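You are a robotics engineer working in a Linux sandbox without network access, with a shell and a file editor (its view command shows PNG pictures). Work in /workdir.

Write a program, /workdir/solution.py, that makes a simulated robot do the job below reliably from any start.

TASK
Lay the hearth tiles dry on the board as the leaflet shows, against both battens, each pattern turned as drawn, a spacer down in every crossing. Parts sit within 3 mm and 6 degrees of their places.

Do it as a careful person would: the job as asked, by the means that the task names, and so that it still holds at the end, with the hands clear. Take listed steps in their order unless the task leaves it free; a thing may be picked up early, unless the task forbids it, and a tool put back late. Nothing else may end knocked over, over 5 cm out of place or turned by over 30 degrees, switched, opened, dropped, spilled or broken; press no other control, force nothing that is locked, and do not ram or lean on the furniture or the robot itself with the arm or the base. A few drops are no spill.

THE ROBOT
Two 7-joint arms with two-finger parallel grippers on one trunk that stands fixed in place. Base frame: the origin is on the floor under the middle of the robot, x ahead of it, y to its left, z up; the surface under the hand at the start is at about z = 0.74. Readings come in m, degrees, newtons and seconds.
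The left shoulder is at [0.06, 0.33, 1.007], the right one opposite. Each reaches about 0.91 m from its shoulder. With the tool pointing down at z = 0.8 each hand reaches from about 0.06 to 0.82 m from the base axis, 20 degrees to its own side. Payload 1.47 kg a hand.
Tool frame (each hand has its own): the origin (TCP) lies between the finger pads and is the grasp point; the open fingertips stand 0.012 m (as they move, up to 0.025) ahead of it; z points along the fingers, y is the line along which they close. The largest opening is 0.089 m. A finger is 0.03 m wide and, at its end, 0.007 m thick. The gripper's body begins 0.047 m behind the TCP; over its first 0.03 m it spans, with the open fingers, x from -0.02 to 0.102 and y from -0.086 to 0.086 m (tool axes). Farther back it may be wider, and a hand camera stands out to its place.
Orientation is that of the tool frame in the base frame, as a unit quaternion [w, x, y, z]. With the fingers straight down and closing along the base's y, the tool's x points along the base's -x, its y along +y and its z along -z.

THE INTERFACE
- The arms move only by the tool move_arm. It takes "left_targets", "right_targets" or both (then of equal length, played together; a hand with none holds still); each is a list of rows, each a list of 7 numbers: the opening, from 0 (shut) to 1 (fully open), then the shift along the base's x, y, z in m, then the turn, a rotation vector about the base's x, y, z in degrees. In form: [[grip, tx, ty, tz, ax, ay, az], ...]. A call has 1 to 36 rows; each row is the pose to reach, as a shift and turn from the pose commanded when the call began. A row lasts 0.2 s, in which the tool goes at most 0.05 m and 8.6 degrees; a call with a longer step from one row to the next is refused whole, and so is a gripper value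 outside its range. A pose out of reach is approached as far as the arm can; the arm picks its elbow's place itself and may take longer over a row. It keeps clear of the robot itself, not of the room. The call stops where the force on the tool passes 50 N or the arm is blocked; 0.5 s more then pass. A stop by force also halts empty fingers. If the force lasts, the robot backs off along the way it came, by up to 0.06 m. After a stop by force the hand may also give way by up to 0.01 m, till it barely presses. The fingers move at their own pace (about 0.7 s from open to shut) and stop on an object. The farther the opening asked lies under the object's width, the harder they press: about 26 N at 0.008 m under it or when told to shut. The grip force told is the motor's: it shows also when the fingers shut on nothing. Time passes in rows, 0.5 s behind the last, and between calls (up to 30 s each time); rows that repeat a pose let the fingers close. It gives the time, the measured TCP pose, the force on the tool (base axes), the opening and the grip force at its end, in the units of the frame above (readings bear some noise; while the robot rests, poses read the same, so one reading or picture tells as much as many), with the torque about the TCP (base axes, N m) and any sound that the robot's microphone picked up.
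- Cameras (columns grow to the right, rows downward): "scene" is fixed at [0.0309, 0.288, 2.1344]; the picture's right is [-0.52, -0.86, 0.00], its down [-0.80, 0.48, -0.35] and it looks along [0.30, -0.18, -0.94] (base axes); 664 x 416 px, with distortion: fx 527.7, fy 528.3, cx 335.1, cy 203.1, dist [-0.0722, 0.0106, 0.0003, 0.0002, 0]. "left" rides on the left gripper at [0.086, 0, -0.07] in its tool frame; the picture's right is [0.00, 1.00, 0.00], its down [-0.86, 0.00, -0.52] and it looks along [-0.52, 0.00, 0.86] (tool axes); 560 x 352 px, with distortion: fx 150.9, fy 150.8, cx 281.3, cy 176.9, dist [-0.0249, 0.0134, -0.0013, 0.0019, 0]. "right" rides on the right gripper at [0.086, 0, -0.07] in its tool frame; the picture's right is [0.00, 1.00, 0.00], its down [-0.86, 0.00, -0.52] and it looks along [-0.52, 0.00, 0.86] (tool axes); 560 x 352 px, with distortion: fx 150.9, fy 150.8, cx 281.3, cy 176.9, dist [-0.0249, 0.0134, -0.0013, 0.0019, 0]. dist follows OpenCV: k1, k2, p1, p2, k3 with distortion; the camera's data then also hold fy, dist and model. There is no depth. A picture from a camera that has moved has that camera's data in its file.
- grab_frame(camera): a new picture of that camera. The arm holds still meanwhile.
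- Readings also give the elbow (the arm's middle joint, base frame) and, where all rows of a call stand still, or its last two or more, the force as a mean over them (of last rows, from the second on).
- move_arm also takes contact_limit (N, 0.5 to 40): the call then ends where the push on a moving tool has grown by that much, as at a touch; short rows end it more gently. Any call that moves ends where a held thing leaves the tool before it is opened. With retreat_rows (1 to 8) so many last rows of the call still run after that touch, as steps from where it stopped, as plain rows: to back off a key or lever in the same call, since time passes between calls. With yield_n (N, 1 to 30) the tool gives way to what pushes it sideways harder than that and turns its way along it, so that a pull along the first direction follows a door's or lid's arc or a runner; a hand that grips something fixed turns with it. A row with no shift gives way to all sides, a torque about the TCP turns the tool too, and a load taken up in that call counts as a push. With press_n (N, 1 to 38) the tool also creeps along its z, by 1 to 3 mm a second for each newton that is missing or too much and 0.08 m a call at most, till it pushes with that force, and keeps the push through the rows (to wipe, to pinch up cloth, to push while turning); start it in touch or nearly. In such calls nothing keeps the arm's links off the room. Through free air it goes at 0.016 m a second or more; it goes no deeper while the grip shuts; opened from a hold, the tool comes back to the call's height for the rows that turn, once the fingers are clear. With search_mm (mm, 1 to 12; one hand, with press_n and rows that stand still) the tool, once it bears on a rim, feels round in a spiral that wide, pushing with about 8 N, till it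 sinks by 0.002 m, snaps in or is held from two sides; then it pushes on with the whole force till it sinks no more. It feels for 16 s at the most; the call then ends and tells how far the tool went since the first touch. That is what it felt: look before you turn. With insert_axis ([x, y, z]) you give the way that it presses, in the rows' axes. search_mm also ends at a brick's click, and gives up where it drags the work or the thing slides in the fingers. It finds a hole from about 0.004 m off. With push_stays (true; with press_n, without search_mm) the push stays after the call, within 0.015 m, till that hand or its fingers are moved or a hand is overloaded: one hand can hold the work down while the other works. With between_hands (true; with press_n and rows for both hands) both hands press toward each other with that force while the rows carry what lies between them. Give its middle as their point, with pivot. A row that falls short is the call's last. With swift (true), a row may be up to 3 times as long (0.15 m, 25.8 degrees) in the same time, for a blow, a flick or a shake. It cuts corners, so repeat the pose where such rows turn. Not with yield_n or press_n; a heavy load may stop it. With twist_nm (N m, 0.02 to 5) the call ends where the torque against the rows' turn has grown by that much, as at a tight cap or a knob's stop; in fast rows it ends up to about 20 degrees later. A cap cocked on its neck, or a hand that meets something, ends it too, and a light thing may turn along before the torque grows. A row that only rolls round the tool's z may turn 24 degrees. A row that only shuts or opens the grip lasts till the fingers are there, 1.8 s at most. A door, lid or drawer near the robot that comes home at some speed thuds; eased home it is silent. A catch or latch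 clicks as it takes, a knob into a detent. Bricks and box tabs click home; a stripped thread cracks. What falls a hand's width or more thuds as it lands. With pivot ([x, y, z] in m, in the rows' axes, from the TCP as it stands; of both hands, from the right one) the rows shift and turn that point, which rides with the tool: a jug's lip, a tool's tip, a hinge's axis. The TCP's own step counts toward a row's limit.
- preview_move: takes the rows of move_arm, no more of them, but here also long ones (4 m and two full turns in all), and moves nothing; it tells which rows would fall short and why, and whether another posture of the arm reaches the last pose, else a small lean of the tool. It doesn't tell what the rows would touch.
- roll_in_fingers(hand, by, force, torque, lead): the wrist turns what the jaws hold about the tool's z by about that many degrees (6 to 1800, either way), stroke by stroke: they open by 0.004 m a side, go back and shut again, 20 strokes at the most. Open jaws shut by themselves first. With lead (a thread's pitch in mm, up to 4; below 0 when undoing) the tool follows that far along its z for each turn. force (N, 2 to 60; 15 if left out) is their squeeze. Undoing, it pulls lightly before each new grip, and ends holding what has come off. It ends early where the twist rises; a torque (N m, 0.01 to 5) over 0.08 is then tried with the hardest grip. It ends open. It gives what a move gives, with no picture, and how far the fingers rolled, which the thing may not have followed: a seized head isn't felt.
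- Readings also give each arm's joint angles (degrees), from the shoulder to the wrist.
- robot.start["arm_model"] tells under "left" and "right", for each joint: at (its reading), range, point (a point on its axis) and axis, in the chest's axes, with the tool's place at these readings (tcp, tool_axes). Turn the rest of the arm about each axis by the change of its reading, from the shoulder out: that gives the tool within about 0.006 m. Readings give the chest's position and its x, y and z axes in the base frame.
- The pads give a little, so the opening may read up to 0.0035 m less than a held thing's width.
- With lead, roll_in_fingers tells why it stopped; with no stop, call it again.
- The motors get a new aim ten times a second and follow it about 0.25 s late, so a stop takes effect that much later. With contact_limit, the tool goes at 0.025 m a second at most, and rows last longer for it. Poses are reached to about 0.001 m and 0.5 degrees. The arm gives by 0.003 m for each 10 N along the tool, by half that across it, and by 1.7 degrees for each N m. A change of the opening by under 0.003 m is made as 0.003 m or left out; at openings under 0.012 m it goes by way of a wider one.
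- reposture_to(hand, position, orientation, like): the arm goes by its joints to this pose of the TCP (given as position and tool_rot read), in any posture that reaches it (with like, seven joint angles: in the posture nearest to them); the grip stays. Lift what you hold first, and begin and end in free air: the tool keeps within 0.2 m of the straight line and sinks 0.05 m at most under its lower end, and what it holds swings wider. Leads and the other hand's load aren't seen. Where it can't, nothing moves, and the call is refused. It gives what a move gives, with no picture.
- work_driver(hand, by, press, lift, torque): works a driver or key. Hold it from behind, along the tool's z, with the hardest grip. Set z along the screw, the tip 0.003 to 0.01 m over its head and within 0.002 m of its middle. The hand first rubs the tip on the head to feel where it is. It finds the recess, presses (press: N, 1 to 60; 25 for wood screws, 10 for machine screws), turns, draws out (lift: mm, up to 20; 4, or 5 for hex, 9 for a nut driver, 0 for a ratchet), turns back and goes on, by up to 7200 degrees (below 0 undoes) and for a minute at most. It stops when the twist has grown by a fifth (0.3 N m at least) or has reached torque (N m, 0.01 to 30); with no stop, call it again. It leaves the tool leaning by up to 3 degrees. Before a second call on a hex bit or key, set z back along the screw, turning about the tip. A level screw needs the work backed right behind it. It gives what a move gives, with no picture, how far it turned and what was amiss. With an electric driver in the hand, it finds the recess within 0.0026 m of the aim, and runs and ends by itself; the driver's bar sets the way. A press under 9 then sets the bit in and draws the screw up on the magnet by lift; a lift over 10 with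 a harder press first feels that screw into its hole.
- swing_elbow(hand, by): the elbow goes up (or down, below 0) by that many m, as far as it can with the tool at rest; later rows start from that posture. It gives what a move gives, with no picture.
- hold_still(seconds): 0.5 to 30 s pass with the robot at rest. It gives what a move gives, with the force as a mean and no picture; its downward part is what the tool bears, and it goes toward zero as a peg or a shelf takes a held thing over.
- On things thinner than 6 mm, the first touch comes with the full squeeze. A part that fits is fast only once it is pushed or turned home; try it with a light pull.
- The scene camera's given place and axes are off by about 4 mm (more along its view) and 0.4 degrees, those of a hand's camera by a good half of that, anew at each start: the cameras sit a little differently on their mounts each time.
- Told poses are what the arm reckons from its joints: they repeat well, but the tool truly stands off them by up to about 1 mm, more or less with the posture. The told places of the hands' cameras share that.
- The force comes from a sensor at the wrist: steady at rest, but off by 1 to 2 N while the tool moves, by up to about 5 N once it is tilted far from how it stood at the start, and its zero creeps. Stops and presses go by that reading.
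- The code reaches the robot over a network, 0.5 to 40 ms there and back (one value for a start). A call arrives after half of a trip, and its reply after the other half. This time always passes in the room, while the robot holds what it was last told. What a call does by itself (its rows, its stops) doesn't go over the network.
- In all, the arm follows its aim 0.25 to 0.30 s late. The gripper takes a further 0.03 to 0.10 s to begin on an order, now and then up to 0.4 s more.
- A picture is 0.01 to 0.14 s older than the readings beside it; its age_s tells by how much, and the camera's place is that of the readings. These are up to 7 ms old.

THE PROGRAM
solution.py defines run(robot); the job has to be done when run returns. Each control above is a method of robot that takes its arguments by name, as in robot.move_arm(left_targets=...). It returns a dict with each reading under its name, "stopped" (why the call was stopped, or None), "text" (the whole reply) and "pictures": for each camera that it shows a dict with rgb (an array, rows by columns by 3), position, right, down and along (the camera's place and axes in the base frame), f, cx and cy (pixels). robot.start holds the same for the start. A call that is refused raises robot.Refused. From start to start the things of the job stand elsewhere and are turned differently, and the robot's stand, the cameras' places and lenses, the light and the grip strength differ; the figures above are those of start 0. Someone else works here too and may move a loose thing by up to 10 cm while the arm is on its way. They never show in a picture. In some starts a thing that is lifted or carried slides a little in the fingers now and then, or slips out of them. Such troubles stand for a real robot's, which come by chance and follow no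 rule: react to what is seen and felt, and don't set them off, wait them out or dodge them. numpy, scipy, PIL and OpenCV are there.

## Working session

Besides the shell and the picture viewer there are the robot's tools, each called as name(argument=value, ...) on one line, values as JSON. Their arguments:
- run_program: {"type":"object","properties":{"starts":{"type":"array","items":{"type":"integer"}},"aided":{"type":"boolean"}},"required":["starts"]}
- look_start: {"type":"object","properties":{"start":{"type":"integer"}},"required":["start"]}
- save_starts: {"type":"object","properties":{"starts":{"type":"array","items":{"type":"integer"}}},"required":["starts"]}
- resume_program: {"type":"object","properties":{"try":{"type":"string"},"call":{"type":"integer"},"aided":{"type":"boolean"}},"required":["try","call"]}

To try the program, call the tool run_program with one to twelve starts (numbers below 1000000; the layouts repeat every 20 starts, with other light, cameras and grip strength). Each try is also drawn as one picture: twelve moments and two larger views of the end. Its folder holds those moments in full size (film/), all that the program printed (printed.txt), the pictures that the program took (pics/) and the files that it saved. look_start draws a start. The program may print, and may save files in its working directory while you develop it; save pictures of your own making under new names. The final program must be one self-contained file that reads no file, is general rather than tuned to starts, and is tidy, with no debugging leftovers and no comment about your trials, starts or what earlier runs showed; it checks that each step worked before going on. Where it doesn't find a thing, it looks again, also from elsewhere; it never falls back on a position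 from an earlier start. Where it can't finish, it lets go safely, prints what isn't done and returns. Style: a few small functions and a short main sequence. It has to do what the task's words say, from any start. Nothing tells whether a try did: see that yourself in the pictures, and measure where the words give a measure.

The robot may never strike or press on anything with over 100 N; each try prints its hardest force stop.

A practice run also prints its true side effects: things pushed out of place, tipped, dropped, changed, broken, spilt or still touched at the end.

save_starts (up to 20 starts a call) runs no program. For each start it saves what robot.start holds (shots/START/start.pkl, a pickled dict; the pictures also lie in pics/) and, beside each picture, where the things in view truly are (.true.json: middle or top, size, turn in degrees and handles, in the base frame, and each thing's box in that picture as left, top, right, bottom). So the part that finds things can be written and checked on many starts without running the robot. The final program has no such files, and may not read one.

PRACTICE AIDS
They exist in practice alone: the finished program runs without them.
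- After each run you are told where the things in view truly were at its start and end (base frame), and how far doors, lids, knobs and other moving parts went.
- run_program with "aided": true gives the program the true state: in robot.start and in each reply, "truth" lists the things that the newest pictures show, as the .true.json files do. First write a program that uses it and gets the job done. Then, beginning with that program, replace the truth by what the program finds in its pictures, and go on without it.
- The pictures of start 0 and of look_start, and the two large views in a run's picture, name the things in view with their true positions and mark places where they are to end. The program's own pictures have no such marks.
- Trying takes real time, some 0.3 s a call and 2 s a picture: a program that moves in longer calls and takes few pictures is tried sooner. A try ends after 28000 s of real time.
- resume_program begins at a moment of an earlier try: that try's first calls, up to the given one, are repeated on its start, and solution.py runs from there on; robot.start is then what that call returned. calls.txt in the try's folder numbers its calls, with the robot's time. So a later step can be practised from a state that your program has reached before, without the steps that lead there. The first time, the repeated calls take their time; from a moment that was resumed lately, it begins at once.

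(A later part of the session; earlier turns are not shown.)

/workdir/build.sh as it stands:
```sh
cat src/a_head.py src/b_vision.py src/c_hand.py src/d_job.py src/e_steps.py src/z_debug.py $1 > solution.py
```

```bash
cd /workdir && cat src/e_steps.py src/z_debug.py src/x_drop.py vw.py
```

```text
def locate(site, view, part, reach):
    """A part on the board as a view shows it, if it lies within reach of its pose and is turned much like it."""
    world, half = compose(site.board, part.pose), KINDS[part.kind].half
    span = max(half) * 1.3 + reach + 8
    plan = Plan([view], world[:2] - span, world[:2] + span, part.base + KINDS[part.kind].height, 0.6)
    joints = [side for side in range(0, 360, 90) if part.kind != 'spacer' and site.clearance(
        at_height(to_world(world, [heading(side) * np.add(half, 17)]), SLAB + 3), None) < 4]
    for misfit, found in detail_matches(plan, part.kind, world[2] + np.arange(-12, 12.1, 1.2), joints=joints):
        if np.linalg.norm(found[:2] - world[:2]) < reach:
            MISFIT[0] = misfit
            return part._replace(pose=np.r_[to_local(site.board, found[:2]), part.pose[2] + found[2] - world[2]])
    return None


def inspect(site, hand, part, yaw):
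    """Look closely at a part on the table; gives it as it lies now."""
    kind, shape = part.kind, KINDS[part.kind]
    lead = max(0, shape.half[0] - 26)
    for _ in range(3):
        view = site.look(hand, part.pose[:2], yaw, lead=lead, opening=grip_width(kind) + 10)
        plan = Plan([view], part.pose[:2] - 150, part.pose[:2] + 150, TABLE + shape.height, 1.5)
        seen = min((other for other in find_parts(plan, [kind], 7.5)
                    if outside(BOARD_HALF, to_local(site.board, other.pose[:2]) - BOARD_MIDDLE) > 0),
                   default=None, key=lambda other: np.linalg.norm(other.pose[:2] - part.pose[:2]))
        site.loose = [other for other in site.loose if other is not part]
        if seen is None:
            break
        pose, agreed = measure(view, kind, seen.pose, TABLE, 4, 8)
        record(site, view, 'inspect', kind, pose, pose)
        moved, part = np.linalg.norm(pose[:2] - part.pose[:2]), Part(kind, pose)
        if moved > 6 or agreed < 0.6: log('  inspect', kind, pose, moved, agreed)
        site.loose.append(part)
        if moved < (4 if kind == 'spacer' else 12) and agreed > 0.5:
            return part
    site.blanks.append(part.pose[:2])
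    raise Trouble(f'no {kind} part lies where one was seen')


def find_lost(site):
    """Look from three sides for the part that slipped; gives it as it has come to lie."""
    hand, kind, spot = site.hand, site.lost.kind, site.lost.pose[:2]
    site.loose = [part for part in site.loose if part is not site.lost]
    known = [np.r_[part.pose[:2], part.base] for part in site.parts() if part.kind == kind]
    for _ in range(3):
        yaw = hand.stance[3]
        views = [site.look(hand, spot + y * heading(yaw + 90), yaw, 930, 25, 70) for y in (-70, 70, 0)]
        for view in views: record(site, view, 'stray', kind, spot, None)
        lies = [] if kind == 'spacer' else face_lies(views, kind, spot)
        log('  lies', [(round(float(m), 2), p.pose.round(0).tolist(), round(float(p.base)), np.round(p.tilt).tolist()) for m, p in lies[:3]], true_near(spot))
        part = next((part for misfit, part in lies if misfit < 0.8 and all(
            np.linalg.norm(np.r_[part.pose[:2], part.base] - other) > 6 for other in known)), None)
        if part is None:
            break
        moved, spot = np.linalg.norm(part.pose[:2] - spot), part.pose[:2]
        if moved < 35:
            site.lost = part if np.hypot(*part.tilt) > 3.5 else part._replace(tilt=(0.0, 0.0))
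            site.loose.append(site.lost)
            return site.lost
    site.lost = None
    raise Trouble(f'the {kind} part that slipped is not to be seen')


# ---------------------------------------------------------------- taking and putting down

Grip = namedtuple('Grip', 'kind quarter lean lands')


def grip_width(kind):
    return 2 * (KNOB if kind == 'spacer' else KINDS[kind].half)[1]


def grip_stance(grip, part, lift=0):
    """The stance for a grip on a part, or that much off it square to the part's face."""
    depth = 15.5 if grip.kind == 'spacer' else 3.5
    level = tips_at(np.zeros(2), depth + lift, part.pose[2] + grip.quarter, grip.lean, grip_width(grip.kind))
    turn = tilting(part.tilt)
    return stance_of(turn @ level[:3] + (*part.pose[:2], part.base), turn @ tool_axes(level))


def put_stance(site, grip):
    return grip_stance(grip, Part(grip.kind, compose(site.board, grip.lands), SEAT if grip.kind == 'spacer' else SLAB))


def landing(kind, place, quarter):
    """Where a part is put down: short of its place, with room for the finger on the inner side."""
    if kind == 'spacer':
        return place
    closing = abs(heading(place[2] + quarter + 90)) > 0.5
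    return place + np.r_[np.where(closing, 16, 8) * (1, -1), 0]


def finger_room(site, take, part):
    return site.clearance(finger_prints(take, grip_width(part.kind) + 10), part)


def grips(site, hand, part, place):
    """(cost, grip) for each way of moving a part."""
    kind = part.kind
    for quarter in range(0, 360, 180 if kind == 'strip' else 90):
        for lean in LEANS:
            take = grip_stance(Grip(kind, quarter, lean, None), part)
            cost = site.cost(hand, take) + np.interp(finger_room(site, take, part), (-5, 1, 4, 10), (40, 10, 2, 0))
            for twist in range(0, 360, KINDS[kind].symmetry):
                grip = Grip(kind, quarter, lean, landing(kind, place + (0, 0, twist), quarter))
                put = put_stance(site, grip)
                effort = np.linalg.norm(put[:2] - take[:2]) / 100 + abs(hand.wrist(put) - hand.wrist(take)) / 180
                yield cost + site.cost(hand, put) + effort, grip


def best_grip(site, hand, part, place):
    return min(grips(site, hand, part, place), key=lambda way: way[0])


def drag(site, hand, part, shift):
    """Slide a part with the shut fingertips pressed on its middle."""
    top = on_part(part, np.zeros(2), KINDS[part.kind].height)
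    spot = min((tips_at(top[:2], top[2], hand.stance[3] + by, lean, 0) for by in range(0, 360, 30) for lean in LEANS),
               key=lambda spot: site.cost(hand, spot) + abs(wrap(spot[3] - hand.stance[3])) / 180)
    site.travel(hand, raised(spot, 10), 0)
    if abs(hand.touch(spot, 5)) > 5:
        raise Trouble(f'the {part.kind} part is not to be felt')
    start = raised(hand.stance, -1.5)
    end = start + np.r_[shift * (1 + 0.4 / np.linalg.norm(shift)), 0, 0, 0, 0]
    hand.move(start, end, end, raised(end, 10), step=3)
    log('  DRAG', hand.name, part.kind, shift)


def make_room(site, hand, part):
    """Slide a hemmed-in part to where the fingers get at it."""
    rim = mesh(*(np.linspace(-half, half, 9) for half in KINDS[part.kind].half)).reshape(-1, 2)
    rim = on_part(part, rim, 3.0)
    prints = [finger_prints(grip_stance(Grip(part.kind, quarter, 0, None), part), grip_width(part.kind) + 10)
              for quarter in range(0, 180, 180 if part.kind == 'strip' else 90)]

    def merit(shift):
        way = np.concatenate([rim + share * shift for share in np.linspace(0.2, 1, 5)])
        room = min(8, max(site.clearance(points + shift, part) for points in prints))
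        return room + 10 * min(0, site.clearance(way, part) - 1) - np.linalg.norm(shift) / 15

    shift = max((length * np.r_[heading(way), 0] for way in range(0, 360, 15) for length in (8, 16, 26, 40)), key=merit)
    drag(site, hand, part, shift[:2])
    site.loose = [other for other in site.loose if other is not part]
    site.lost = part._replace(pose=part.pose + shift)


def choose(site, kind, place):
    """The hand, part and grip for a place, after a close look: a part that slipped, else the handiest."""
    parts = [find_lost(site)] if site.lost else [part for part in site.loose if part.kind == kind]
    choices = [(*best_grip(site, hand, part, place), hand, part) for part in parts for hand in site.hands]
    if not choices:
        raise Trouble(f'no {kind} part is to be seen')
    cost, grip, hand, part = min(choices, key=lambda choice: choice[0])
    if part.base < TABLE + 2.5:
        site.lost = None
        part = inspect(site, hand, part, part.pose[2] + grip.quarter)
        cost, grip = best_grip(site, hand, part, place)
    log('  choice', hand.name, cost, grip_stance(grip, part), finger_room(site, grip_stance(grip, part), part))
    if cost > 60:
        raise Trouble(f'there is no safe way to move the {kind} part')
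    return hand, part, grip


def pick(site, kind, place):
    """Pick up a part for a place; gives the grip on it."""
    hand, part, grip = choose(site, kind, place)
    if kind != 'spacer' and finger_room(site, grip_stance(grip, part), part) < -1:
        make_room(site, hand, part)
        hand, part, grip = choose(site, kind, place)
    width, take = grip_width(kind), grip_stance(grip, part)
    site.travel(hand, grip_stance(grip, part, 32), width + 10)
    if not hand.feel(take, step=3, contact_limit=5) and hand.position[2] > take[2] + 2.5:
        site.failed.append((hand.name, take))
        raise Trouble(f'the fingers met something beside the {kind} part')
    hand.set_fingers(max(0, width - 10))
    if not -2.5 < hand.opening - width < 2.5:
        log('  grip', hand.opening)
        hand.set_fingers(width + 10)
        raise Trouble(f'the {kind} part is not in the grip')
    site.loose, site.taken = [other for other in site.loose if other is not part], take
    if site.lost:
        hand.feel(raised(take, 16), grip_stance(grip, part._replace(tilt=(0, 0)), 22), step=10)
    return grip


def carry(site, grip, goal):
    """Take the part in the hand to goal, just clear of all that stands on the table and the board."""
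    tallest = SEAT + 26 if any(part.kind == 'spacer' for part in site.laid) else TABLE + 26
    site.travel(site.hand, goal, height=grip_stance(grip, Part(grip.kind, np.zeros(3), tallest + 8))[2], step=20)
    if not site.hand.holds:
        raise Trouble(f'the {grip.kind} part slipped from the fingers')


def set_down(site, grip):
    """Carry the part in the hand to where it is to land, and let go of it there."""
    hand = site.hand
    carry(site, grip, raised(put_stance(site, grip), 20))
    view = hand.view()
    record(site, view, 'held', grip.kind, grip.lands, grip.lands)
    if site.board_in(view) is None:
        site.look_at_work(hand, grip.lands[:2], hand.stance[3])
        carry(site, grip, raised(put_stance(site, grip), 20))
    put = put_stance(site, grip)
    hand.move(raised(put, 12), step=4, contact_limit=3)
    height = hand.touch(put, 5)
    if abs(height - 1) > 1.2: log('  down', height, hand.opening)
    if not (hand.holds and -5 < height < 10):
        raise Trouble(f'the {grip.kind} part did not come down on the board')
    hand.set_fingers(grip_width(grip.kind) + 6)
    site.landed, site.taken, site.lost = Part(grip.kind, grip.lands, SLAB), None, None


def free_hand(site, kind):
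    """After trouble, return what the hand holds to where it was, or note where it let a part slip."""
    hand = site.hand
    if site.taken is not None and hand.holds:
        site.travel(hand, raised(site.taken, 20), step=20)
        hand.touch(site.taken, 5)
        hand.set_fingers(grip_width(kind) + 10)
    elif site.taken is not None:
        site.lost = Part(kind, np.r_[hand.position[:2], 0])
    site.taken = None


# ---------------------------------------------------------------- laying

INWARD = np.array([[-1.0, 0.0], [0.0, 1.0]])
PECKS = sorted(((x, y) for x in (0, 0.8, -0.8, 1.6, -1.6, 2.4, -2.4) for y in (0, 0.7, -0.7, 1.4, -1.4)),
               key=lambda shift: np.hypot(shift[0], 1.3 * shift[1]))[:25]


def push_stance(site, part, place, axis, short, flip, lean):
    """The stance in which the shut fingers' back has a part that far short of its place along an axis."""
    half, height = KINDS[part.kind][:2]
    point = part.pose[:2] - INWARD[1 - axis] * max(0, 18 - half[1 - axis])
    point[axis] = place[axis]
    point -= INWARD[axis] * (half[axis] + PAD + short)
    return tips_at(to_world(site.board, point), SLAB + height - 6, site.board[2] + 90 * (1 - axis) + flip, lean, 0)


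def look_at_part(site, hand, part, yaw, reach, height=890):
    """A part on the board as it lies now; None if it is not there."""
    lead = max(0, KINDS[part.kind].half[0] - 26) + (height - 890) / 2
    view = site.look_at_work(hand, part.pose[:2], yaw, lead, 0, height)
    seen = locate(site, view, part, reach)
    record(site, view, 'landed', part.kind, part.pose, None if seen is None else seen.pose)
    return seen


def see_landed(site, hand, yaw, height=890):
    """Bring the pose of the part that is being laid up to date."""
    part = site.landed
    site.landed = look_at_part(site, hand, part, yaw, 20, height)
    if not site.landed:
        site.lost = part._replace(pose=compose(site.board, part.pose))
        raise Trouble(f'the {part.kind} part is not where it was put down')
    return site.landed


def push(site, place, axis):
    """Push the landed part to its place along one of the board's axes."""
    ways = [(hand, flip, lean) for hand in site.hands for flip in (0, 180) for lean in LEANS]
    hand, *way = min(ways, key=lambda way: 3 * (way[0] is not site.hand) + site.cost(
        way[0], push_stance(site, site.landed, place, axis, 0, *way[1:])))
    part = see_landed(site, hand, push_stance(site, site.landed, place, axis, 0, *way)[3])
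    half, turn = KINDS[part.kind].half, wrap(part.pose[2] - place[2], KINDS[part.kind].symmetry)
    short = INWARD[axis] @ (place - part.pose)[:2] + half[1 - axis] * abs(np.sin(np.radians(turn)))
    at_batten = abs(place[axis]) < half[axis] + 1
    start = push_stance(site, part, place, axis, short + 8, *way)
    site.travel(hand, raised(start, 18), 0)
    hand.move(start, step=3, contact_limit=5)
    free = hand.feel(push_stance(site, part, place, axis, -0.6 * at_batten, *way), step=1.5, contact_limit=4)
    hand.move(start, raised(start, 20))
    if not free or way[1] or abs(turn) > 3 or MISFIT[0] > 0.6: log('  push', hand.name, axis, *way, 'from', short, turn, MISFIT[0], '' if free else 'STOPPED')
    part.pose[axis], part.pose[2] = place[axis], part.pose[2] - turn


def misplaced(part, place):
    """The shift that would bring a part to its place, and how far it is turned from it."""
    return (place - part.pose)[:2], abs(wrap(part.pose[2] - place[2], KINDS[part.kind].symmetry))


def slide_on_board(site, hand, part, shift):
    drag(site, hand, part._replace(pose=compose(site.board, part.pose)), turned(shift, site.board[2]))


def slantwise(site, hand):
    """The yaw near the hand's own from which both pairs of the board's sides show."""
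    return hand.stance[3] + wrap(site.board[2] + 45 - hand.stance[3], 90)


def lay_tile(site, kind, place):
    """Put a tile or strip down near its place and push it home, toward one batten, then the other."""
    if not site.landed:
        set_down(site, pick(site, kind, place))
    axes = (0, 1)
    for _ in range(4):
        for axis in axes:
            push(site, place, axis)
        part = see_landed(site, site.hand, slantwise(site, site.hand), 920)
        shift, turn = misplaced(part, place)
        log('  LAID', shift, turn, MISFIT[0], true_error(site, kind, place))
        if turn < 3.5 and np.linalg.norm(shift) < (2.4 if kind == 'strip' else 1.6):
            site.laid.append(part._replace(pose=place))
            site.landed = None
            return
        axes = (0, 1) if turn >= 3.5 or kind == 'strip' else ()
        if not axes:
            slide_on_board(site, site.hand, part, shift)
    raise Trouble(f'the {kind} part does not go home')


def find_crossing(site, hand, place, yaw):
    """The pose of the crossing of the joints at a spacer's place."""
    view = site.look_at_work(hand, place[:2], yaw, height=900)
    record(site, view, 'crossing', 'spacer', place, place)
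    world = compose(site.board, place)
    plan = Plan([view], world[:2] - 36, world[:2] + 36, SLAB + 11, 0.3)
    plan.tones = detail(plan.tones, plan.step)
    for misfit, crossing in plan.matches(lambda points: draw_crossing(points, plan.step), 30, world[2:], 3, 0.5):
        if np.linalg.norm(crossing[:2] - world[:2]) < 5:
            log('  crossing', turned((crossing - world)[:2], -site.board[2]), misfit)
            return crossing
    raise Trouble('the crossing is not to be seen')


def insert(site, grip):
    """Try the spacer in the hand at and around its crossing till it sinks in; lets go of it there."""
    hand = site.hand
    carry(site, grip, raised(put_stance(site, grip), 35))
    crossing = find_crossing(site, hand, grip.lands, hand.stance[3])
    seat = grip_stance(grip, Part('spacer', crossing, SEAT))
    carry(site, grip, raised(seat, 16))
    record(site, hand.view(), 'held', 'spacer', grip.lands, grip.lands)
    for n, shift in enumerate(PECKS):
        put = seat + np.r_[turned(shift, seat[3]), 0, 0, 0, 0]
        hand.move(np.r_[hand.stance[:2], put[2] + 15, put[3:]], raised(put, 13), step=5)
        height = hand.touch(put, 3)
        if n == 0 or height < 8: log('  insert', n, shift, height)
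        if not hand.holds or height < -3:
            break
        if height < 6:
            hand.set_fingers(22)
            site.taken, site.lost = None, None
            return
    raise Trouble('the spacer does not go into its crossing')


def set_spacer(site, kind, place):
    """Put a spacer into its crossing, see that it stands there, and feel that it is right down."""
    if not site.landed:
        insert(site, pick(site, kind, place))
        site.landed = Part(kind, place, SEAT)
    hand = site.hand
    yaw = hand.stance[3]
    part = see_landed(site, hand, yaw)
    knob = min((tips_at(to_world(site.board, part.pose[:2]), SEAT + 26, yaw, lean, 0) for lean in LEANS),
               key=lambda knob: site.cost(hand, knob))
    site.travel(hand, raised(knob, 12), 0)
    height = hand.touch(knob, 4)
    log('  SEATED', misplaced(part, place), MISFIT[0], height)
    site.landed = None
    if abs(height) > 2.5 or np.linalg.norm(misplaced(part, place)[0]) > 4:
        site.lost = part._replace(pose=compose(site.board, part.pose))
        raise Trouble('the spacer is not down in its crossing')
    site.laid.append(part._replace(pose=place))


def true_up(site, parts):
    """Look at these laid parts and slide back any that have shifted; gives those that are still amiss."""
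    amiss = []
    for part in parts:
        hand = min(site.hands, key=lambda hand: 2 * (hand is not site.hand) + site.cost(hand, tips_at(
            to_world(site.board, part.pose[:2]), SLAB + 11, 90 * hand.side, 0, 0)))
        for tries_left in (2, 1, 0):
            seen = look_at_part(site, hand, part, slantwise(site, hand), 20, 920)
            shift, turn = misplaced(seen, part.pose) if seen else (np.zeros(2), np.inf)
            log('  CHECK', part.kind, shift, turn, MISFIT[0], true_error(site, part.kind, part.pose))
            if np.linalg.norm(shift) < 1.9 or part.kind == 'spacer' or not tries_left:
                break
            slide_on_board(site, hand, seen, shift)
        if np.linalg.norm(shift) > 3 or turn > (12 if part.kind == 'spacer' else 6):
            amiss.append(part)
    return amiss


# ---------------------------------------------------------------- the job

def leaflet():
    """The leaflet's parts with their places on the board, in its order."""
    pitch = 52 + JOINT
    rows = [[('corner', 0), ('red', 0), ('red', 0), ('corner', -90)],
            [('star', 0), ('blue', 0), ('blue', 180), ('star', 0)],
            [('corner', 90), ('red', 0), ('red', 0), ('corner', 180)]]
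    for r, row in enumerate(rows):
        for c, (kind, yaw) in enumerate(row):
            yield kind, np.array([26 + pitch * c, -26 - pitch * r, yaw])
        for c in range(1, 4) if r else ():
            yield 'spacer', np.array([pitch * c - JOINT / 2, JOINT / 2 - pitch * r, 0])
    length, width = 2 * np.array(KINDS['strip'].half)
    for c in range(2):
        yield 'strip', np.array([length / 2 + (length + 1.5) * c, JOINT - 3 * pitch - width / 2 - 0.2, 0])


def persist(step, tries, mend=lambda: None):
    """Do a step, and after trouble mend things and do it anew."""
    for tries_left in reversed(range(tries)):
        try:
            if tries_left < tries - 1:
                mend()
            return step()
        except Trouble as trouble:
            log('TROUBLE', trouble)
            if not tries_left:
                raise


def regroup(site, kind):
    """Free the hand, and look over the table unless it is known where the part is."""
    free_hand(site, kind)
    if not site.lost and not site.landed:
        site.survey()


def run(robot):
    site = Site(robot)
    for hand in site.hands:
        hand.unfold()
    try:
        persist(site.survey, 3)
        for hand in site.hands[::-1]:
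            persist(lambda: site.gauge(hand), 3)
        persist(site.survey, 3)
        for kind, place in leaflet():
            log(kind, place)
            step = set_spacer if kind == 'spacer' else lay_tile
            persist(lambda: step(site, kind, place), 6, lambda: regroup(site, kind))
        log('AMISS', persist(lambda: true_up(site, site.laid), 3))
    except Trouble as trouble:
        log('GAVE UP', trouble)
    for y in (-50, 50):
        record(site, site.look(site.hand, to_world(site.board, BOARD_MIDDLE) + (0, y), 90 * site.hand.side, 930), 'end', None, None, None)
    site.travel(site.hand, site.hand.home)


np.set_printoptions(precision=2, suppress=True, linewidth=200)
COUNT = [0]
def log(*a):
    print(f'[{COUNT[0]}]', *[f'{x:.2f}' if isinstance(x, (float, np.floating)) else x for x in a], file=open('log.txt', 'a'))
MISFIT = [0]; SLIPPED = [False]
def debug_survey(site, plan, tall):
    img = np.clip(128 + plan.tones[..., [0, 2, 1]] * [200, 110, -200], 0, 255).astype('u1')
    img[tall] //= 2
    img = np.ascontiguousarray(img)
    for part in site.loose:
        pts = (to_world(part.pose, np.array(KINDS[part.kind].half) * [[1, 1], [1, -1], [-1, -1], [-1, 1]]) - FIELD[0]) / plan.step
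        cv2.polylines(img, [pts[:, ::-1].astype('i4')], True, (255, 255, 0))
    cv2.imwrite(f'survey{COUNT[0]}.png', img[::-1, ::-1, ::-1])
    log('survey', site.board, {k: sum(p.kind == k for p in site.loose) for k in KINDS})
def debug_view(hand, label):
    hand.view(); log('  pic', label)
RECORDS = []; LAST = [None]
def record(site, view, label, kind, pose, place):
    import pickle
    h = site.hand
    pic = {k: v for k, v in view.picture.items()}; pic['rgb'] = cv2.imencode('.png', pic['rgb'])[1]
    RECORDS.append(dict(call=COUNT[0], label=label, kind=kind, pose=None if pose is None else np.array(pose), place=None if place is None else np.array(place), board=site.board.copy(), mount=h.mount.copy(), rise=h.rise, hand=h.name,
        stance=h.stance, position=h.position.copy(), opening=h.opening, picture=pic, truth=LAST[0], laid=[tuple(p) for p in site.laid], loose=[tuple(p) for p in site.loose]))
def true_near(spot):
    T = [t for t in LAST[0] or [] if 'board' not in t['name'] and np.linalg.norm(np.array(t['centre'][:2]) * 1000 - spot) < 60]
    return [(t['name'][:9], [round(1000 * c) for c in t['centre']], t['yaw'], t.get('tilt')) for t in T]
def true_error(site, kind, place):
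    T = LAST[0] or []
    B = [t for t in T if 'board' in t['name']]
    if not B: return ''
    mid = np.array(B[0]['centre'][:2]) * 1000
    E = [place[:2] - (turned(np.array(t['centre'][:2]) * 1000 - mid, -site.board[2]) + BOARD_MIDDLE) for t in T if t is not B[0]]
    e = min(E, key=np.linalg.norm, default=np.array([99, 99]))
    return f'true {e.round(1)}' if np.linalg.norm(e) < 20 else ''
def dump():
    import pickle
    for i in range(0, len(RECORDS), 80): pickle.dump(RECORDS[i:i + 80], open(f'records{i:04d}.pkl', 'wb'))
class Spy:
    def __init__(s, robot): s.r = robot; s.start = robot.start; s.Refused = robot.Refused
    def __getattr__(s, name):
        f = getattr(s.r, name)
        def g(**kw):
            COUNT[0] += 1
            r = f(**kw)
            if name == 'grab_frame': LAST[0] = r.get('truth')
            if r.get('stopped') and not kw.get('contact_limit'): log('STOP', r['stopped'][:110])
            if r.get('stopped') and 'changed by as much' not in str(r['stopped']) and kw.get('contact_limit'): log('STOP', r['stopped'])
            if r.get('stopped') and 'left the tool' in str(r['stopped']): SLIPPED[0] = True
            if 'sound' in r['text'] or 'heard' in r['text']: log('SOUND', [l for l in r['text'].split('\n') if 'sound' in l or 'heard' in l])
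            return r
        return g
_run = run
def run(robot):
    try:
        _run(Spy(robot))
    finally:
        dump()

DROPS = False

_carry = carry; RNG = np.random.default_rng(); DROPPED = set(); KINDS_TO_DROP = ('corner', 'red', 'star', 'blue', 'strip')
def carry(site, grip, goal):
    hand = site.hand
    if len(site.laid) in DROPPED or grip.kind not in KINDS_TO_DROP:
        return _carry(site, grip, goal)
    DROPPED.add(len(site.laid))
    start = hand.stance
    end = hand.path([goal], 40)[-1]
    rim = mesh(*(np.linspace(-h, h, 5) for h in KINDS[grip.kind].half)).reshape(-1, 2)
    hard = RNG.random() < 0.85
    for _ in range(12):
        mid = start + RNG.uniform(0.1, 1) * (end - start) + np.r_[RNG.uniform(-12, 12, 2), 0, 0, 0, 0]
        pts = to_world(np.r_[mid[:2], mid[3] - grip.quarter], rim)
        hs = [sum(site.clearance(np.array([[*p, z]]), None) <= 0 for z in (745, 756, 761)) for p in pts]
        if (np.ptp(hs) > 0) == hard and site.cost(hand, mid) < 20: break
    tallest = SEAT + 26 if any(part.kind == 'spacer' for part in site.laid) else TABLE + 26
    mid[2] = grip_stance(grip, Part(grip.kind, np.zeros(3), tallest + 8))[2]
    _carry(site, grip, mid)
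    hand.set_fingers(grip_width(grip.kind) + 10); hand.set_fingers(max(0, grip_width(grip.kind) - 10))
    if hand.holds:
        hand.set_fingers(grip_width(grip.kind) + 10)
    log('  DROPPED at', mid[:2], to_local(site.board, mid[:2]))
    hand.position = hand.position + np.r_[25 * (end - start)[:2] / np.linalg.norm((end - start)[:2]), 0]
    raise Trouble('dropped')
import pickle, cv2, numpy as np, sys
def load(s): return pickle.load(open(f'/workdir/shots/{s}/start.pkl','rb'))
def save(n,img): cv2.imwrite(f'/workdir/view/{n}.png',cv2.cvtColor(np.ascontiguousarray(img),cv2.COLOR_RGB2BGR))
import json
def truth(s):
    th={}
    for c in ['scene','left','right']:
        for t in json.load(open(f'/workdir/shots/{s}/pics/000_{c}.true.json'))['things']:
            th[(t['name'],tuple(t['centre']))]=t
    return list(th.values())
import glob, os
def runpics(d):
    out=[]
    for f in sorted(glob.glob(f'{d}/pics/*.png'),key=lambda f:int(os.path.basename(f).split('_')[0])):
        if os.path.basename(f).startswith('000'): continue
        p=json.load(open(f[:-4]+'.json')); p['rgb']=cv2.cvtColor(cv2.imread(f),cv2.COLOR_BGR2RGB); p['file']=f; p['cam']=f[:-4].split('_')[-1]
        for k in ('position','right','down','along','dist'): p[k]=np.array(p[k],float)
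        out.append(p)
    return out
def dataset(s):
    d=[x for x in sorted(glob.glob(f'/workdir/runs/*_start{s}')) if os.path.exists(x+'/log.json')][0]
    L=json.load(open(d+'/log.json')); P=runpics(d)
    for p,(h,l) in zip(P,L['log']): p['label']=l
    return P,L['truth']
def grid(ims,n):
    ims=list(ims)
    while len(ims)%n: ims.append(ims[0]*0)
    return np.vstack([np.hstack(ims[i:i+n]) for i in range(0,len(ims),n)])
def records(run):
    d=glob.glob(f'/workdir/runs/{run:03d}_*') if isinstance(run,int) else [run]
    R=[r for f in sorted(glob.glob(d[0]+'/records*.pkl')) for r in pickle.load(open(f,'rb'))]
    for r in R:
        if r['picture']['rgb'].ndim<3: r['picture']['rgb']=cv2.imdecode(r['picture']['rgb'],1)
    return R
def rview(r):
    import solution as S
    return S.View(r['picture'],r['mount'],r['rise'])
def up(im,k=2): return cv2.resize(im,None,fx=k,fy=k,interpolation=cv2.INTER_CUBIC)
def rec(run,s): return records(f'/workdir/runs/{run:03d}_start{s}')
def boardview(r,z=763.,step=0.4,lo=(-35,-220),hi=(250,35)):
    import solution as S
    v=rview(r); g=S.mesh(np.arange(lo[0],hi[0],step),np.arange(hi[1],lo[1],-step))
    im,seen=v.sample(v.rgb,S.at_height(S.to_world(r['board'],g),z))
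    return (im*seen[...,None]).transpose(1,0,2).clip(0,255).astype('u1').copy()
def rsite(r):
    import solution as S
    site=S.Site.__new__(S.Site); site.board=r['board']; site.laid=[S.Part(*p) for p in r['laid']]; site.loose=[S.Part(*p) for p in r.get('loose',[])]; site.landed=None
    return site
```

```bash
cd /workdir && sh build.sh && python -c "import solution" && nproc && free -g && ls runs | tail -20 && df -h /workdir | tail -1
```

```text
2
               total        used        free      shared  buff/cache   available
Mem:               3           0           3           0           0           3
Swap:              0           0           0
008_start9
009_start0
010_start0
011_start0
012_start0
013_start0
014_start1
015_start0
015_start2
015_start3
015_start4
016_start4
017_start4
018_start1
019_start0
020_start0
021_start0
022_start0
022_start1
023_start2
/dev/vda        252G  1.6G   80G   2% /
```

run_program(starts=[4,10,17], aided=true)

```text
start 4: the program ran to its end; ended at 1613 s after 780 calls; force stops 0; side effects: none; picture: runs/024_start4/film.png
truly, at the start (base frame, m): tile layout board middle [0.585, -0.06, 0.75], turned -86.0 degrees; black and red corner tile middle [0.551, 0.265, 0.745], turned -23.0 degrees; plain red tile middle [0.465, 0.173, 0.745], turned -4.0 degrees; plain red tile middle [0.483, -0.334, 0.745], turned -113.0 degrees; black and red corner tile middle [0.467, -0.246, 0.745], turned -2.0 degrees; beige star tile middle [0.794, -0.383, 0.745], turned 20.0 degrees; blue half rosette tile middle [0.65, 0.155, 0.745], turned -115.0 degrees; blue half rosette tile middle [0.573, -0.293, 0.745], turned -5.0 degrees; beige star tile middle [0.453, 0.286, 0.745], turned 179.0 degrees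; black and red corner tile middle [0.545, 0.157, 0.745], turned -82.0 degrees; plain red tile middle [0.661, 0.317, 0.745], turned -70.0 degrees; plain red tile middle [0.684, -0.356, 0.745], turned 144.0 degrees; black and red corner tile middle [0.685, -0.259, 0.745], turned -6.0 degrees; green tile spacer middle [0.427, 0.099, 0.753], turned -80.0 degrees; green tile spacer middle [0.355, 0.03, 0.753], turned 42.0 degrees; green tile spacer middle [0.35, -0.024, 0.753], turned -93.0 degrees
truly, at the end (base frame, m): tile layout board middle [0.585, -0.06, 0.75], turned -86.0 degrees; black and red corner tile middle [0.547, -0.147, 0.758], turned 93.0 degrees; plain red tile middle [0.54, -0.036, 0.758], turned 4.0 degrees; plain red tile middle [0.653, -0.084, 0.758], turned -86.0 degrees; black and red corner tile middle [0.536, 0.019, 0.758], turned 4.0 degrees; beige star tile middle [0.603, -0.143, 0.758], turned 5.0 degrees; blue half rosette tile middle [0.594, -0.033, 0.758], turned -86.0 degrees; blue half rosette tile middle [0.599, -0.088, 0.758], turned 94.0 degrees; beige star tile middle [0.59, 0.023, 0.758], turned -176.0 degrees; black and red corner tile middle [0.645, 0.027, 0.758], turned -86.0 degrees; plain red tile middle [0.544, -0.093, 0.758], turned -86.0 degrees; plain red tile middle [0.649, -0.028, 0.758], turned -176.0 degrees; black and red corner tile middle [0.657, -0.139, 0.758], turned -176.0 degrees; green tile spacer middle [0.619, -0.003, 0.768], turned -86.0 degrees; green tile spacer middle [0.565, -0.007, 0.768], turned 4.0 degrees; green tile spacer middle [0.569, -0.063, 0.768], turned -86.0 degrees

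start 10: the program ran to its end; ended at 1655 s after 875 calls; force stops 0; side effects: none; picture: runs/024_start10/film.png
truly, at the start (base frame, m): tile layout board middle [0.463, -0.055, 0.75], turned 5.0 degrees; black and red corner tile middle [0.46, 0.215, 0.745], turned -88.0 degrees; plain red tile middle [0.314, 0.175, 0.745], turned -13.0 degrees; plain red tile middle [0.276, -0.293, 0.745], turned -122.0 degrees; black and red corner tile middle [0.373, -0.257, 0.745], turned 20.0 degrees; beige star tile middle [0.623, -0.33, 0.745], turned 81.0 degrees; blue half rosette tile middle [0.585, 0.157, 0.745], turned -97.0 degrees; blue half rosette tile middle [0.478, -0.228, 0.745], turned 0.0 degrees; beige star tile middle [0.356, 0.266, 0.745], turned -88.0 degrees; black and red corner tile middle [0.48, 0.131, 0.745], turned -15.0 degrees; plain red tile middle [0.607, 0.265, 0.745], turned 108.0 degrees; plain red tile middle [0.455, -0.374, 0.745], turned 3.0 degrees; black and red corner tile middle [0.577, -0.233, 0.745], turned -2.0 degrees; green tile spacer middle [0.396, 0.167, 0.753], turned 173.0 degrees; green tile spacer middle [0.269, 0.056, 0.753], turned -179.0 degrees; green tile spacer middle [0.277, 0.007, 0.753], turned 94.0 degrees
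truly, at the end (base frame, m): tile layout board middle [0.463, -0.055, 0.75], turned 5.0 degrees; black and red corner tile middle [0.543, 0.017, 0.758], turned -85.0 degrees; plain red tile middle [0.432, 0.008, 0.758], turned 4.0 degrees; plain red tile middle [0.495, -0.097, 0.758], turned -85.0 degrees; black and red corner tile middle [0.385, -0.106, 0.758], turned 95.0 degrees; beige star tile middle [0.381, -0.05, 0.758], turned 94.0 degrees; blue half rosette tile middle [0.49, -0.043, 0.758], turned -176.0 degrees; blue half rosette tile middle [0.436, -0.047, 0.758], turned 4.0 degrees; beige star tile middle [0.547, -0.039, 0.758], turned -86.0 degrees; plain red tile middle [0.486, 0.013, 0.758], turned 95.0 degrees; plain red tile middle [0.44, -0.102, 0.758], turned 4.0 degrees; black and red corner tile middle [0.551, -0.093, 0.758], turned -176.0 degrees; green tile spacer middle [0.461, -0.017, 0.768], turned -175.0 degrees; green tile spacer middle [0.518, -0.012, 0.768], turned -175.0 degrees; green tile spacer middle [0.407, -0.021, 0.768], turned 95.0 degrees; green tile spacer middle [0.465, -0.072, 0.768], turned -86.0 degrees

start 17: the program ran to its end; ended at 2060 s after 986 calls; force stops 0; side effects: none; picture: runs/024_start17/film.png
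truly, at the start (base frame, m): tile layout board middle [0.602, -0.008, 0.75], turned -94.0 degrees; black and red corner tile middle [0.624, 0.326, 0.745], turned 179.0 degrees; plain red tile middle [0.49, 0.195, 0.745], turned -140.0 degrees; plain red tile middle [0.474, -0.306, 0.745], turned 132.0 degrees; black and red corner tile middle [0.463, -0.209, 0.745], turned -2.0 degrees; beige star tile middle [0.811, -0.296, 0.745], turned -53.0 degrees; blue half rosette tile middle [0.687, 0.194, 0.745], turned 12.0 degrees; blue half rosette tile middle [0.573, -0.209, 0.745], turned 13.0 degrees; beige star tile middle [0.497, 0.286, 0.745], turned -79.0 degrees; black and red corner tile middle [0.577, 0.22, 0.745], turned -90.0 degrees; plain red tile middle [0.747, 0.348, 0.745], turned -93.0 degrees; plain red tile middle [0.701, -0.289, 0.745], turned -90.0 degrees; black and red corner tile middle [0.677, -0.212, 0.745], turned -15.0 degrees; green tile spacer middle [0.399, 0.187, 0.753], turned -44.0 degrees; green tile spacer middle [0.432, 0.088, 0.753], turned -111.0 degrees; green tile spacer middle [0.438, 0.038, 0.753], turned 73.0 degrees
truly, at the end (base frame, m): tile layout board middle [0.602, -0.008, 0.75], turned -94.0 degrees; black and red corner tile middle [0.564, 0.076, 0.758], turned -4.0 degrees; plain red tile middle [0.67, 0.012, 0.758], turned -94.0 degrees; plain red tile middle [0.56, 0.021, 0.758], turned 176.0 degrees; black and red corner tile middle [0.551, -0.089, 0.758], turned 86.0 degrees; beige star tile middle [0.606, -0.093, 0.758], turned -4.0 degrees; blue half rosette tile middle [0.615, 0.017, 0.758], turned -94.0 degrees; blue half rosette tile middle [0.611, -0.038, 0.758], turned 86.0 degrees; beige star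 tile middle [0.619, 0.072, 0.758], turned -94.0 degrees; black and red corner tile middle [0.674, 0.068, 0.758], turned -94.0 degrees; plain red tile middle [0.556, -0.034, 0.758], turned -95.0 degrees; plain red tile middle [0.665, -0.042, 0.758], turned -94.0 degrees; black and red corner tile middle [0.661, -0.098, 0.758], turned 175.0 degrees; green tile spacer middle [0.58, -0.064, 0.768], turned -95.0 degrees; green tile spacer middle [0.589, 0.046, 0.768], turned -94.0 degrees; green tile spacer middle [0.645, 0.042, 0.768], turned 86.0 degrees
```

```bash
cd /workdir && cat runs/024_start4/log.txt | cut -c1-170 | grep -v "CHECK" | head -130
```

```text
[11]   find_board [0.11, 0.47, 0.83, 0.8]
[11] survey [670.36  56.24 274.12] {'corner': 4, 'red': 4, 'star': 2, 'blue': 2, 'strip': 2, 'spacer': 6}
[15]   find_board [0.05]
[29]   find_board [0.19]
[29] gauge left -0.10 [ 0.24  1.76  3.5  -0.07 -0.33  0.27] [668.82  54.73 274.4 ] 0.97
[34]   find_board [0.06]
[48]   find_board [0.12]
[48] gauge right 0.40 [-2.06  2.22 -0.48 -0.07  0.01  0.03] [668.48  55.3  274.31] 0.98
[65]   find_board [0.06]
[65] survey [668.48  55.56 274.23] {'corner': 4, 'red': 4, 'star': 2, 'blue': 2, 'strip': 2, 'spacer': 6}
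[65] corner [ 26. -26.   0.]
[67]   choice left 2.30 [ 545.88  156.81  766.8  -171.93   -0.     -0.  ] 30.85
[89]   push left 1 0 0 from 8.50 0.00 0.17 STOPPED
[91]   LAID [-0.64 -0.55] 0.00 0.19 true [0.3 0.6]
[91] red [ 81.3 -26.    0. ]
[96]   choice right 3.19 [ 684.77 -354.44  766.8   144.19   -0.     -0.  ] 23.05
[119]   LAID [ 1.11 -0.6 ] 0.00 0.43 true [ 1.4 -0.3]
[119] red [136.6 -26.    0. ]
[121]   choice right 2.87 [ 483.13 -332.71  766.8   156.65   -0.     -0.  ] 14.36
[144]   LAID [-0.64 -0.  ] 1.20 0.39 true [-0.4 -0. ]
[144] corner [191.9 -26.  -90. ]
[147]   choice right 3.20 [ 685.68 -257.97  766.8    83.71   -0.     -0.  ] 40.30
[171]   LAID [-0.04 -0.  ] 0.00 0.25 true [-0.3  0.2]
[171] star [ 26.  -81.3   0. ]
[174]   choice left 3.15 [453.87 286.93 766.8   89.4   -0.    -0.  ] 16.76
[198]   LAID [-0.69 -1.1 ] 0.00 0.15 true [-0.6 -0.5]
[198] blue [ 81.3 -81.3   0. ]
[201]   choice left 2.66 [ 650.89  155.29  766.8  -115.43   -0.     -0.  ] 44.80
[227]   LAID [-0.09 -1.2 ] 0.00 0.23 true [-0.5 -0.3]
[227] blue [136.6 -81.3 180. ]
[231]   choice right 2.33 [ 572.81 -291.83  766.8    85.36   -0.     -0.  ] 36.19
[254]   LAID [-0.05 -0.55] 0.00 0.22 true [-0.3 -0.1]
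[254] star [191.9 -81.3   0. ]
[256]   choice right 10.49 [ 789.94 -383.49  768.79 -160.15  -12.     -0.  ] 174.18
[279]   LAID [-0.64 -1.2 ] 0.00 0.16 true [-0.2 -1.1]
[279] spacer [ 53.65 -53.65   0.  ]
[282]   choice left 2.25 [ 427.14   98.95  781.   -172.     -0.     -0.  ] 20.84
[289]   crossing [0.37 0.87] 0.15
[293]   insert 0 (0, 0) 10.00
[317]   insert 12 (0, -1.4) 0.90
[318]   UNFOLD left [174.7, -64.8, -119.1, 74.5, -56.5, 71.9, 61.6]
[324]   SEATED (array([-0.37, -0.87]), np.float64(2.3999999999999773)) 0.54 -0.80
[324] spacer [108.95 -53.65   0.  ]
[327]   choice right 2.30 [ 402.98  -23.76  781.   -172.73   -0.     -0.  ] 20.37
[333]   crossing [-0.3   0.02] 0.10
[337]   insert 0 (0, 0) 9.60
[343]   insert 3 (0, 0.7) 0.40
[349]   SEATED (array([-0.28,  0.32]), np.float64(3.6000000000000227)) 0.56 -0.60
[349] spacer [164.25 -53.65   0.  ]
[352]   choice right 2.57 [ 382.23 -134.01  781.     84.85   -0.     -0.  ] 18.51
[358]   crossing [-0.25  0.62] 0.10
[362]   insert 0 (0, 0) 0.20
[368]   SEATED (array([ 0.83, -0.96]), np.float64(3.6000000000000227)) 0.52 -0.60
[368] corner [  26.  -136.6   90. ]
[371]   choice right 2.70 [ 467.87 -244.95  766.8    88.16   -0.     -0.  ] 18.50
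[387]   UNFOLD right [-105.7, -37.7, 133.0, 107.3, 35.7, 50.5, -174.9]
[397]   LAID [-0.6 -0.6] 0.00 0.30 true [-0.4 -0.7]
[397] red [  81.3 -136.6    0. ]
[400]   choice left 2.79 [465.87 173.13 766.8   86.08  -0.    -0.  ] 46.32
[425]   LAID [-0.09 -1.2 ] 1.20 0.47 true [ 0.7 -0.5]
[425] red [ 136.6 -136.6    0. ]
[428]   choice left 6.31 [661.86 316.56 766.8  110.06  -0.    -0.  ] 38.03
[453]   LAID [ 0.51 -1.2 ] 0.00 0.46 true [ 0.9 -0.3]
[453] corner [ 191.9 -136.6  180. ]
[455]   choice left 9.76 [551.59 265.59 766.8  156.91  -0.    -0.  ] 110.76
[479]   LAID [ 0.55 -0.6 ] 0.00 0.30 true [ 1.  -0.3]
[479] spacer [  53.65 -108.95    0.  ]
[481]   choice right 2.24 [ 355.05   30.56  781.   -138.99   -0.     -0.  ] 15.78
[487]   crossing [0.05 0.6 ] 0.09
[491]   insert 0 (0, 0) 0.70
[497]   SEATED (array([ 0.28, -0.32]), np.float64(3.6000000000000227)) 0.53 -0.40
[497] spacer [ 108.95 -108.95    0.  ]
[500]   choice right 2.36 [350.04 -23.5  781.    86.13  -0.    -0.  ] 89.03
[506]   crossing [0.04 0.6 ] 0.12
[510]   insert 0 (0, 0) 9.30
[512]   insert 1 (0.8, 0) 0.20
[518]   SEATED (array([ 0.28, -0.32]), np.float64(2.3999999999999773)) 0.55 -0.70
[518] spacer [ 164.25 -108.95    0.  ]
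[521]   choice right 2.59 [ 333.88 -165.89  781.   -138.38   -0.     -0.  ] 87.94
[527]   crossing [-0.55  0.64] 0.10
[531]   insert 0 (0, 0) 9.20
[537]   insert 3 (0, 0.7) 0.50
[543]   SEATED (array([ 0.83, -0.96]), np.float64(3.6000000000000227)) 0.53 -0.50
[543] strip [  53.5 -171.8    0. ]
[546]   choice left 2.96 [369.09 213.67 768.67  51.78  -0.    -0.  ] 146.42
[570]   LAID [ 0.32 -2.76] 1.20 0.52 
[575] TROUBLE the left hand did not get through
[579] TROUBLE the left hand did not get through
[594]   LAID [ 0.27 -2.76] 1.20 0.51 
[611]   LAID [-2.12 -2.62] 0.00 0.56 
[626]   LAID [ 0.23 -3.4 ] 1.20 0.50 
[643]   LAID [-1.57 -3.26] 1.20 0.57 
[643] TROUBLE the strip part does not go home
[658]   LAID [-0.42 -3.95] 0.00 0.50 
[675]   LAID [-2.17 -3.21] 0.00 0.53 
[690]   LAID [-0.38 -3.95] 0.00 0.50 
[707]   LAID [-2.21 -3.76] 1.20 0.56 
[707] TROUBLE the strip part does not go home
[711] TROUBLE the left hand did not get through
[726]   LAID [ 0.17 -4.  ] 0.00 0.51 
[743]   LAID [-3.41 -3.72] 0.00 0.59 
[759]   LAID [-2.77 -3.72] 0.00 0.56 
[775]   LAID [-2.8  -3.72] 0.00 0.56 
[775] TROUBLE the strip part does not go home
[775] GAVE UP the strip part does not go home
```

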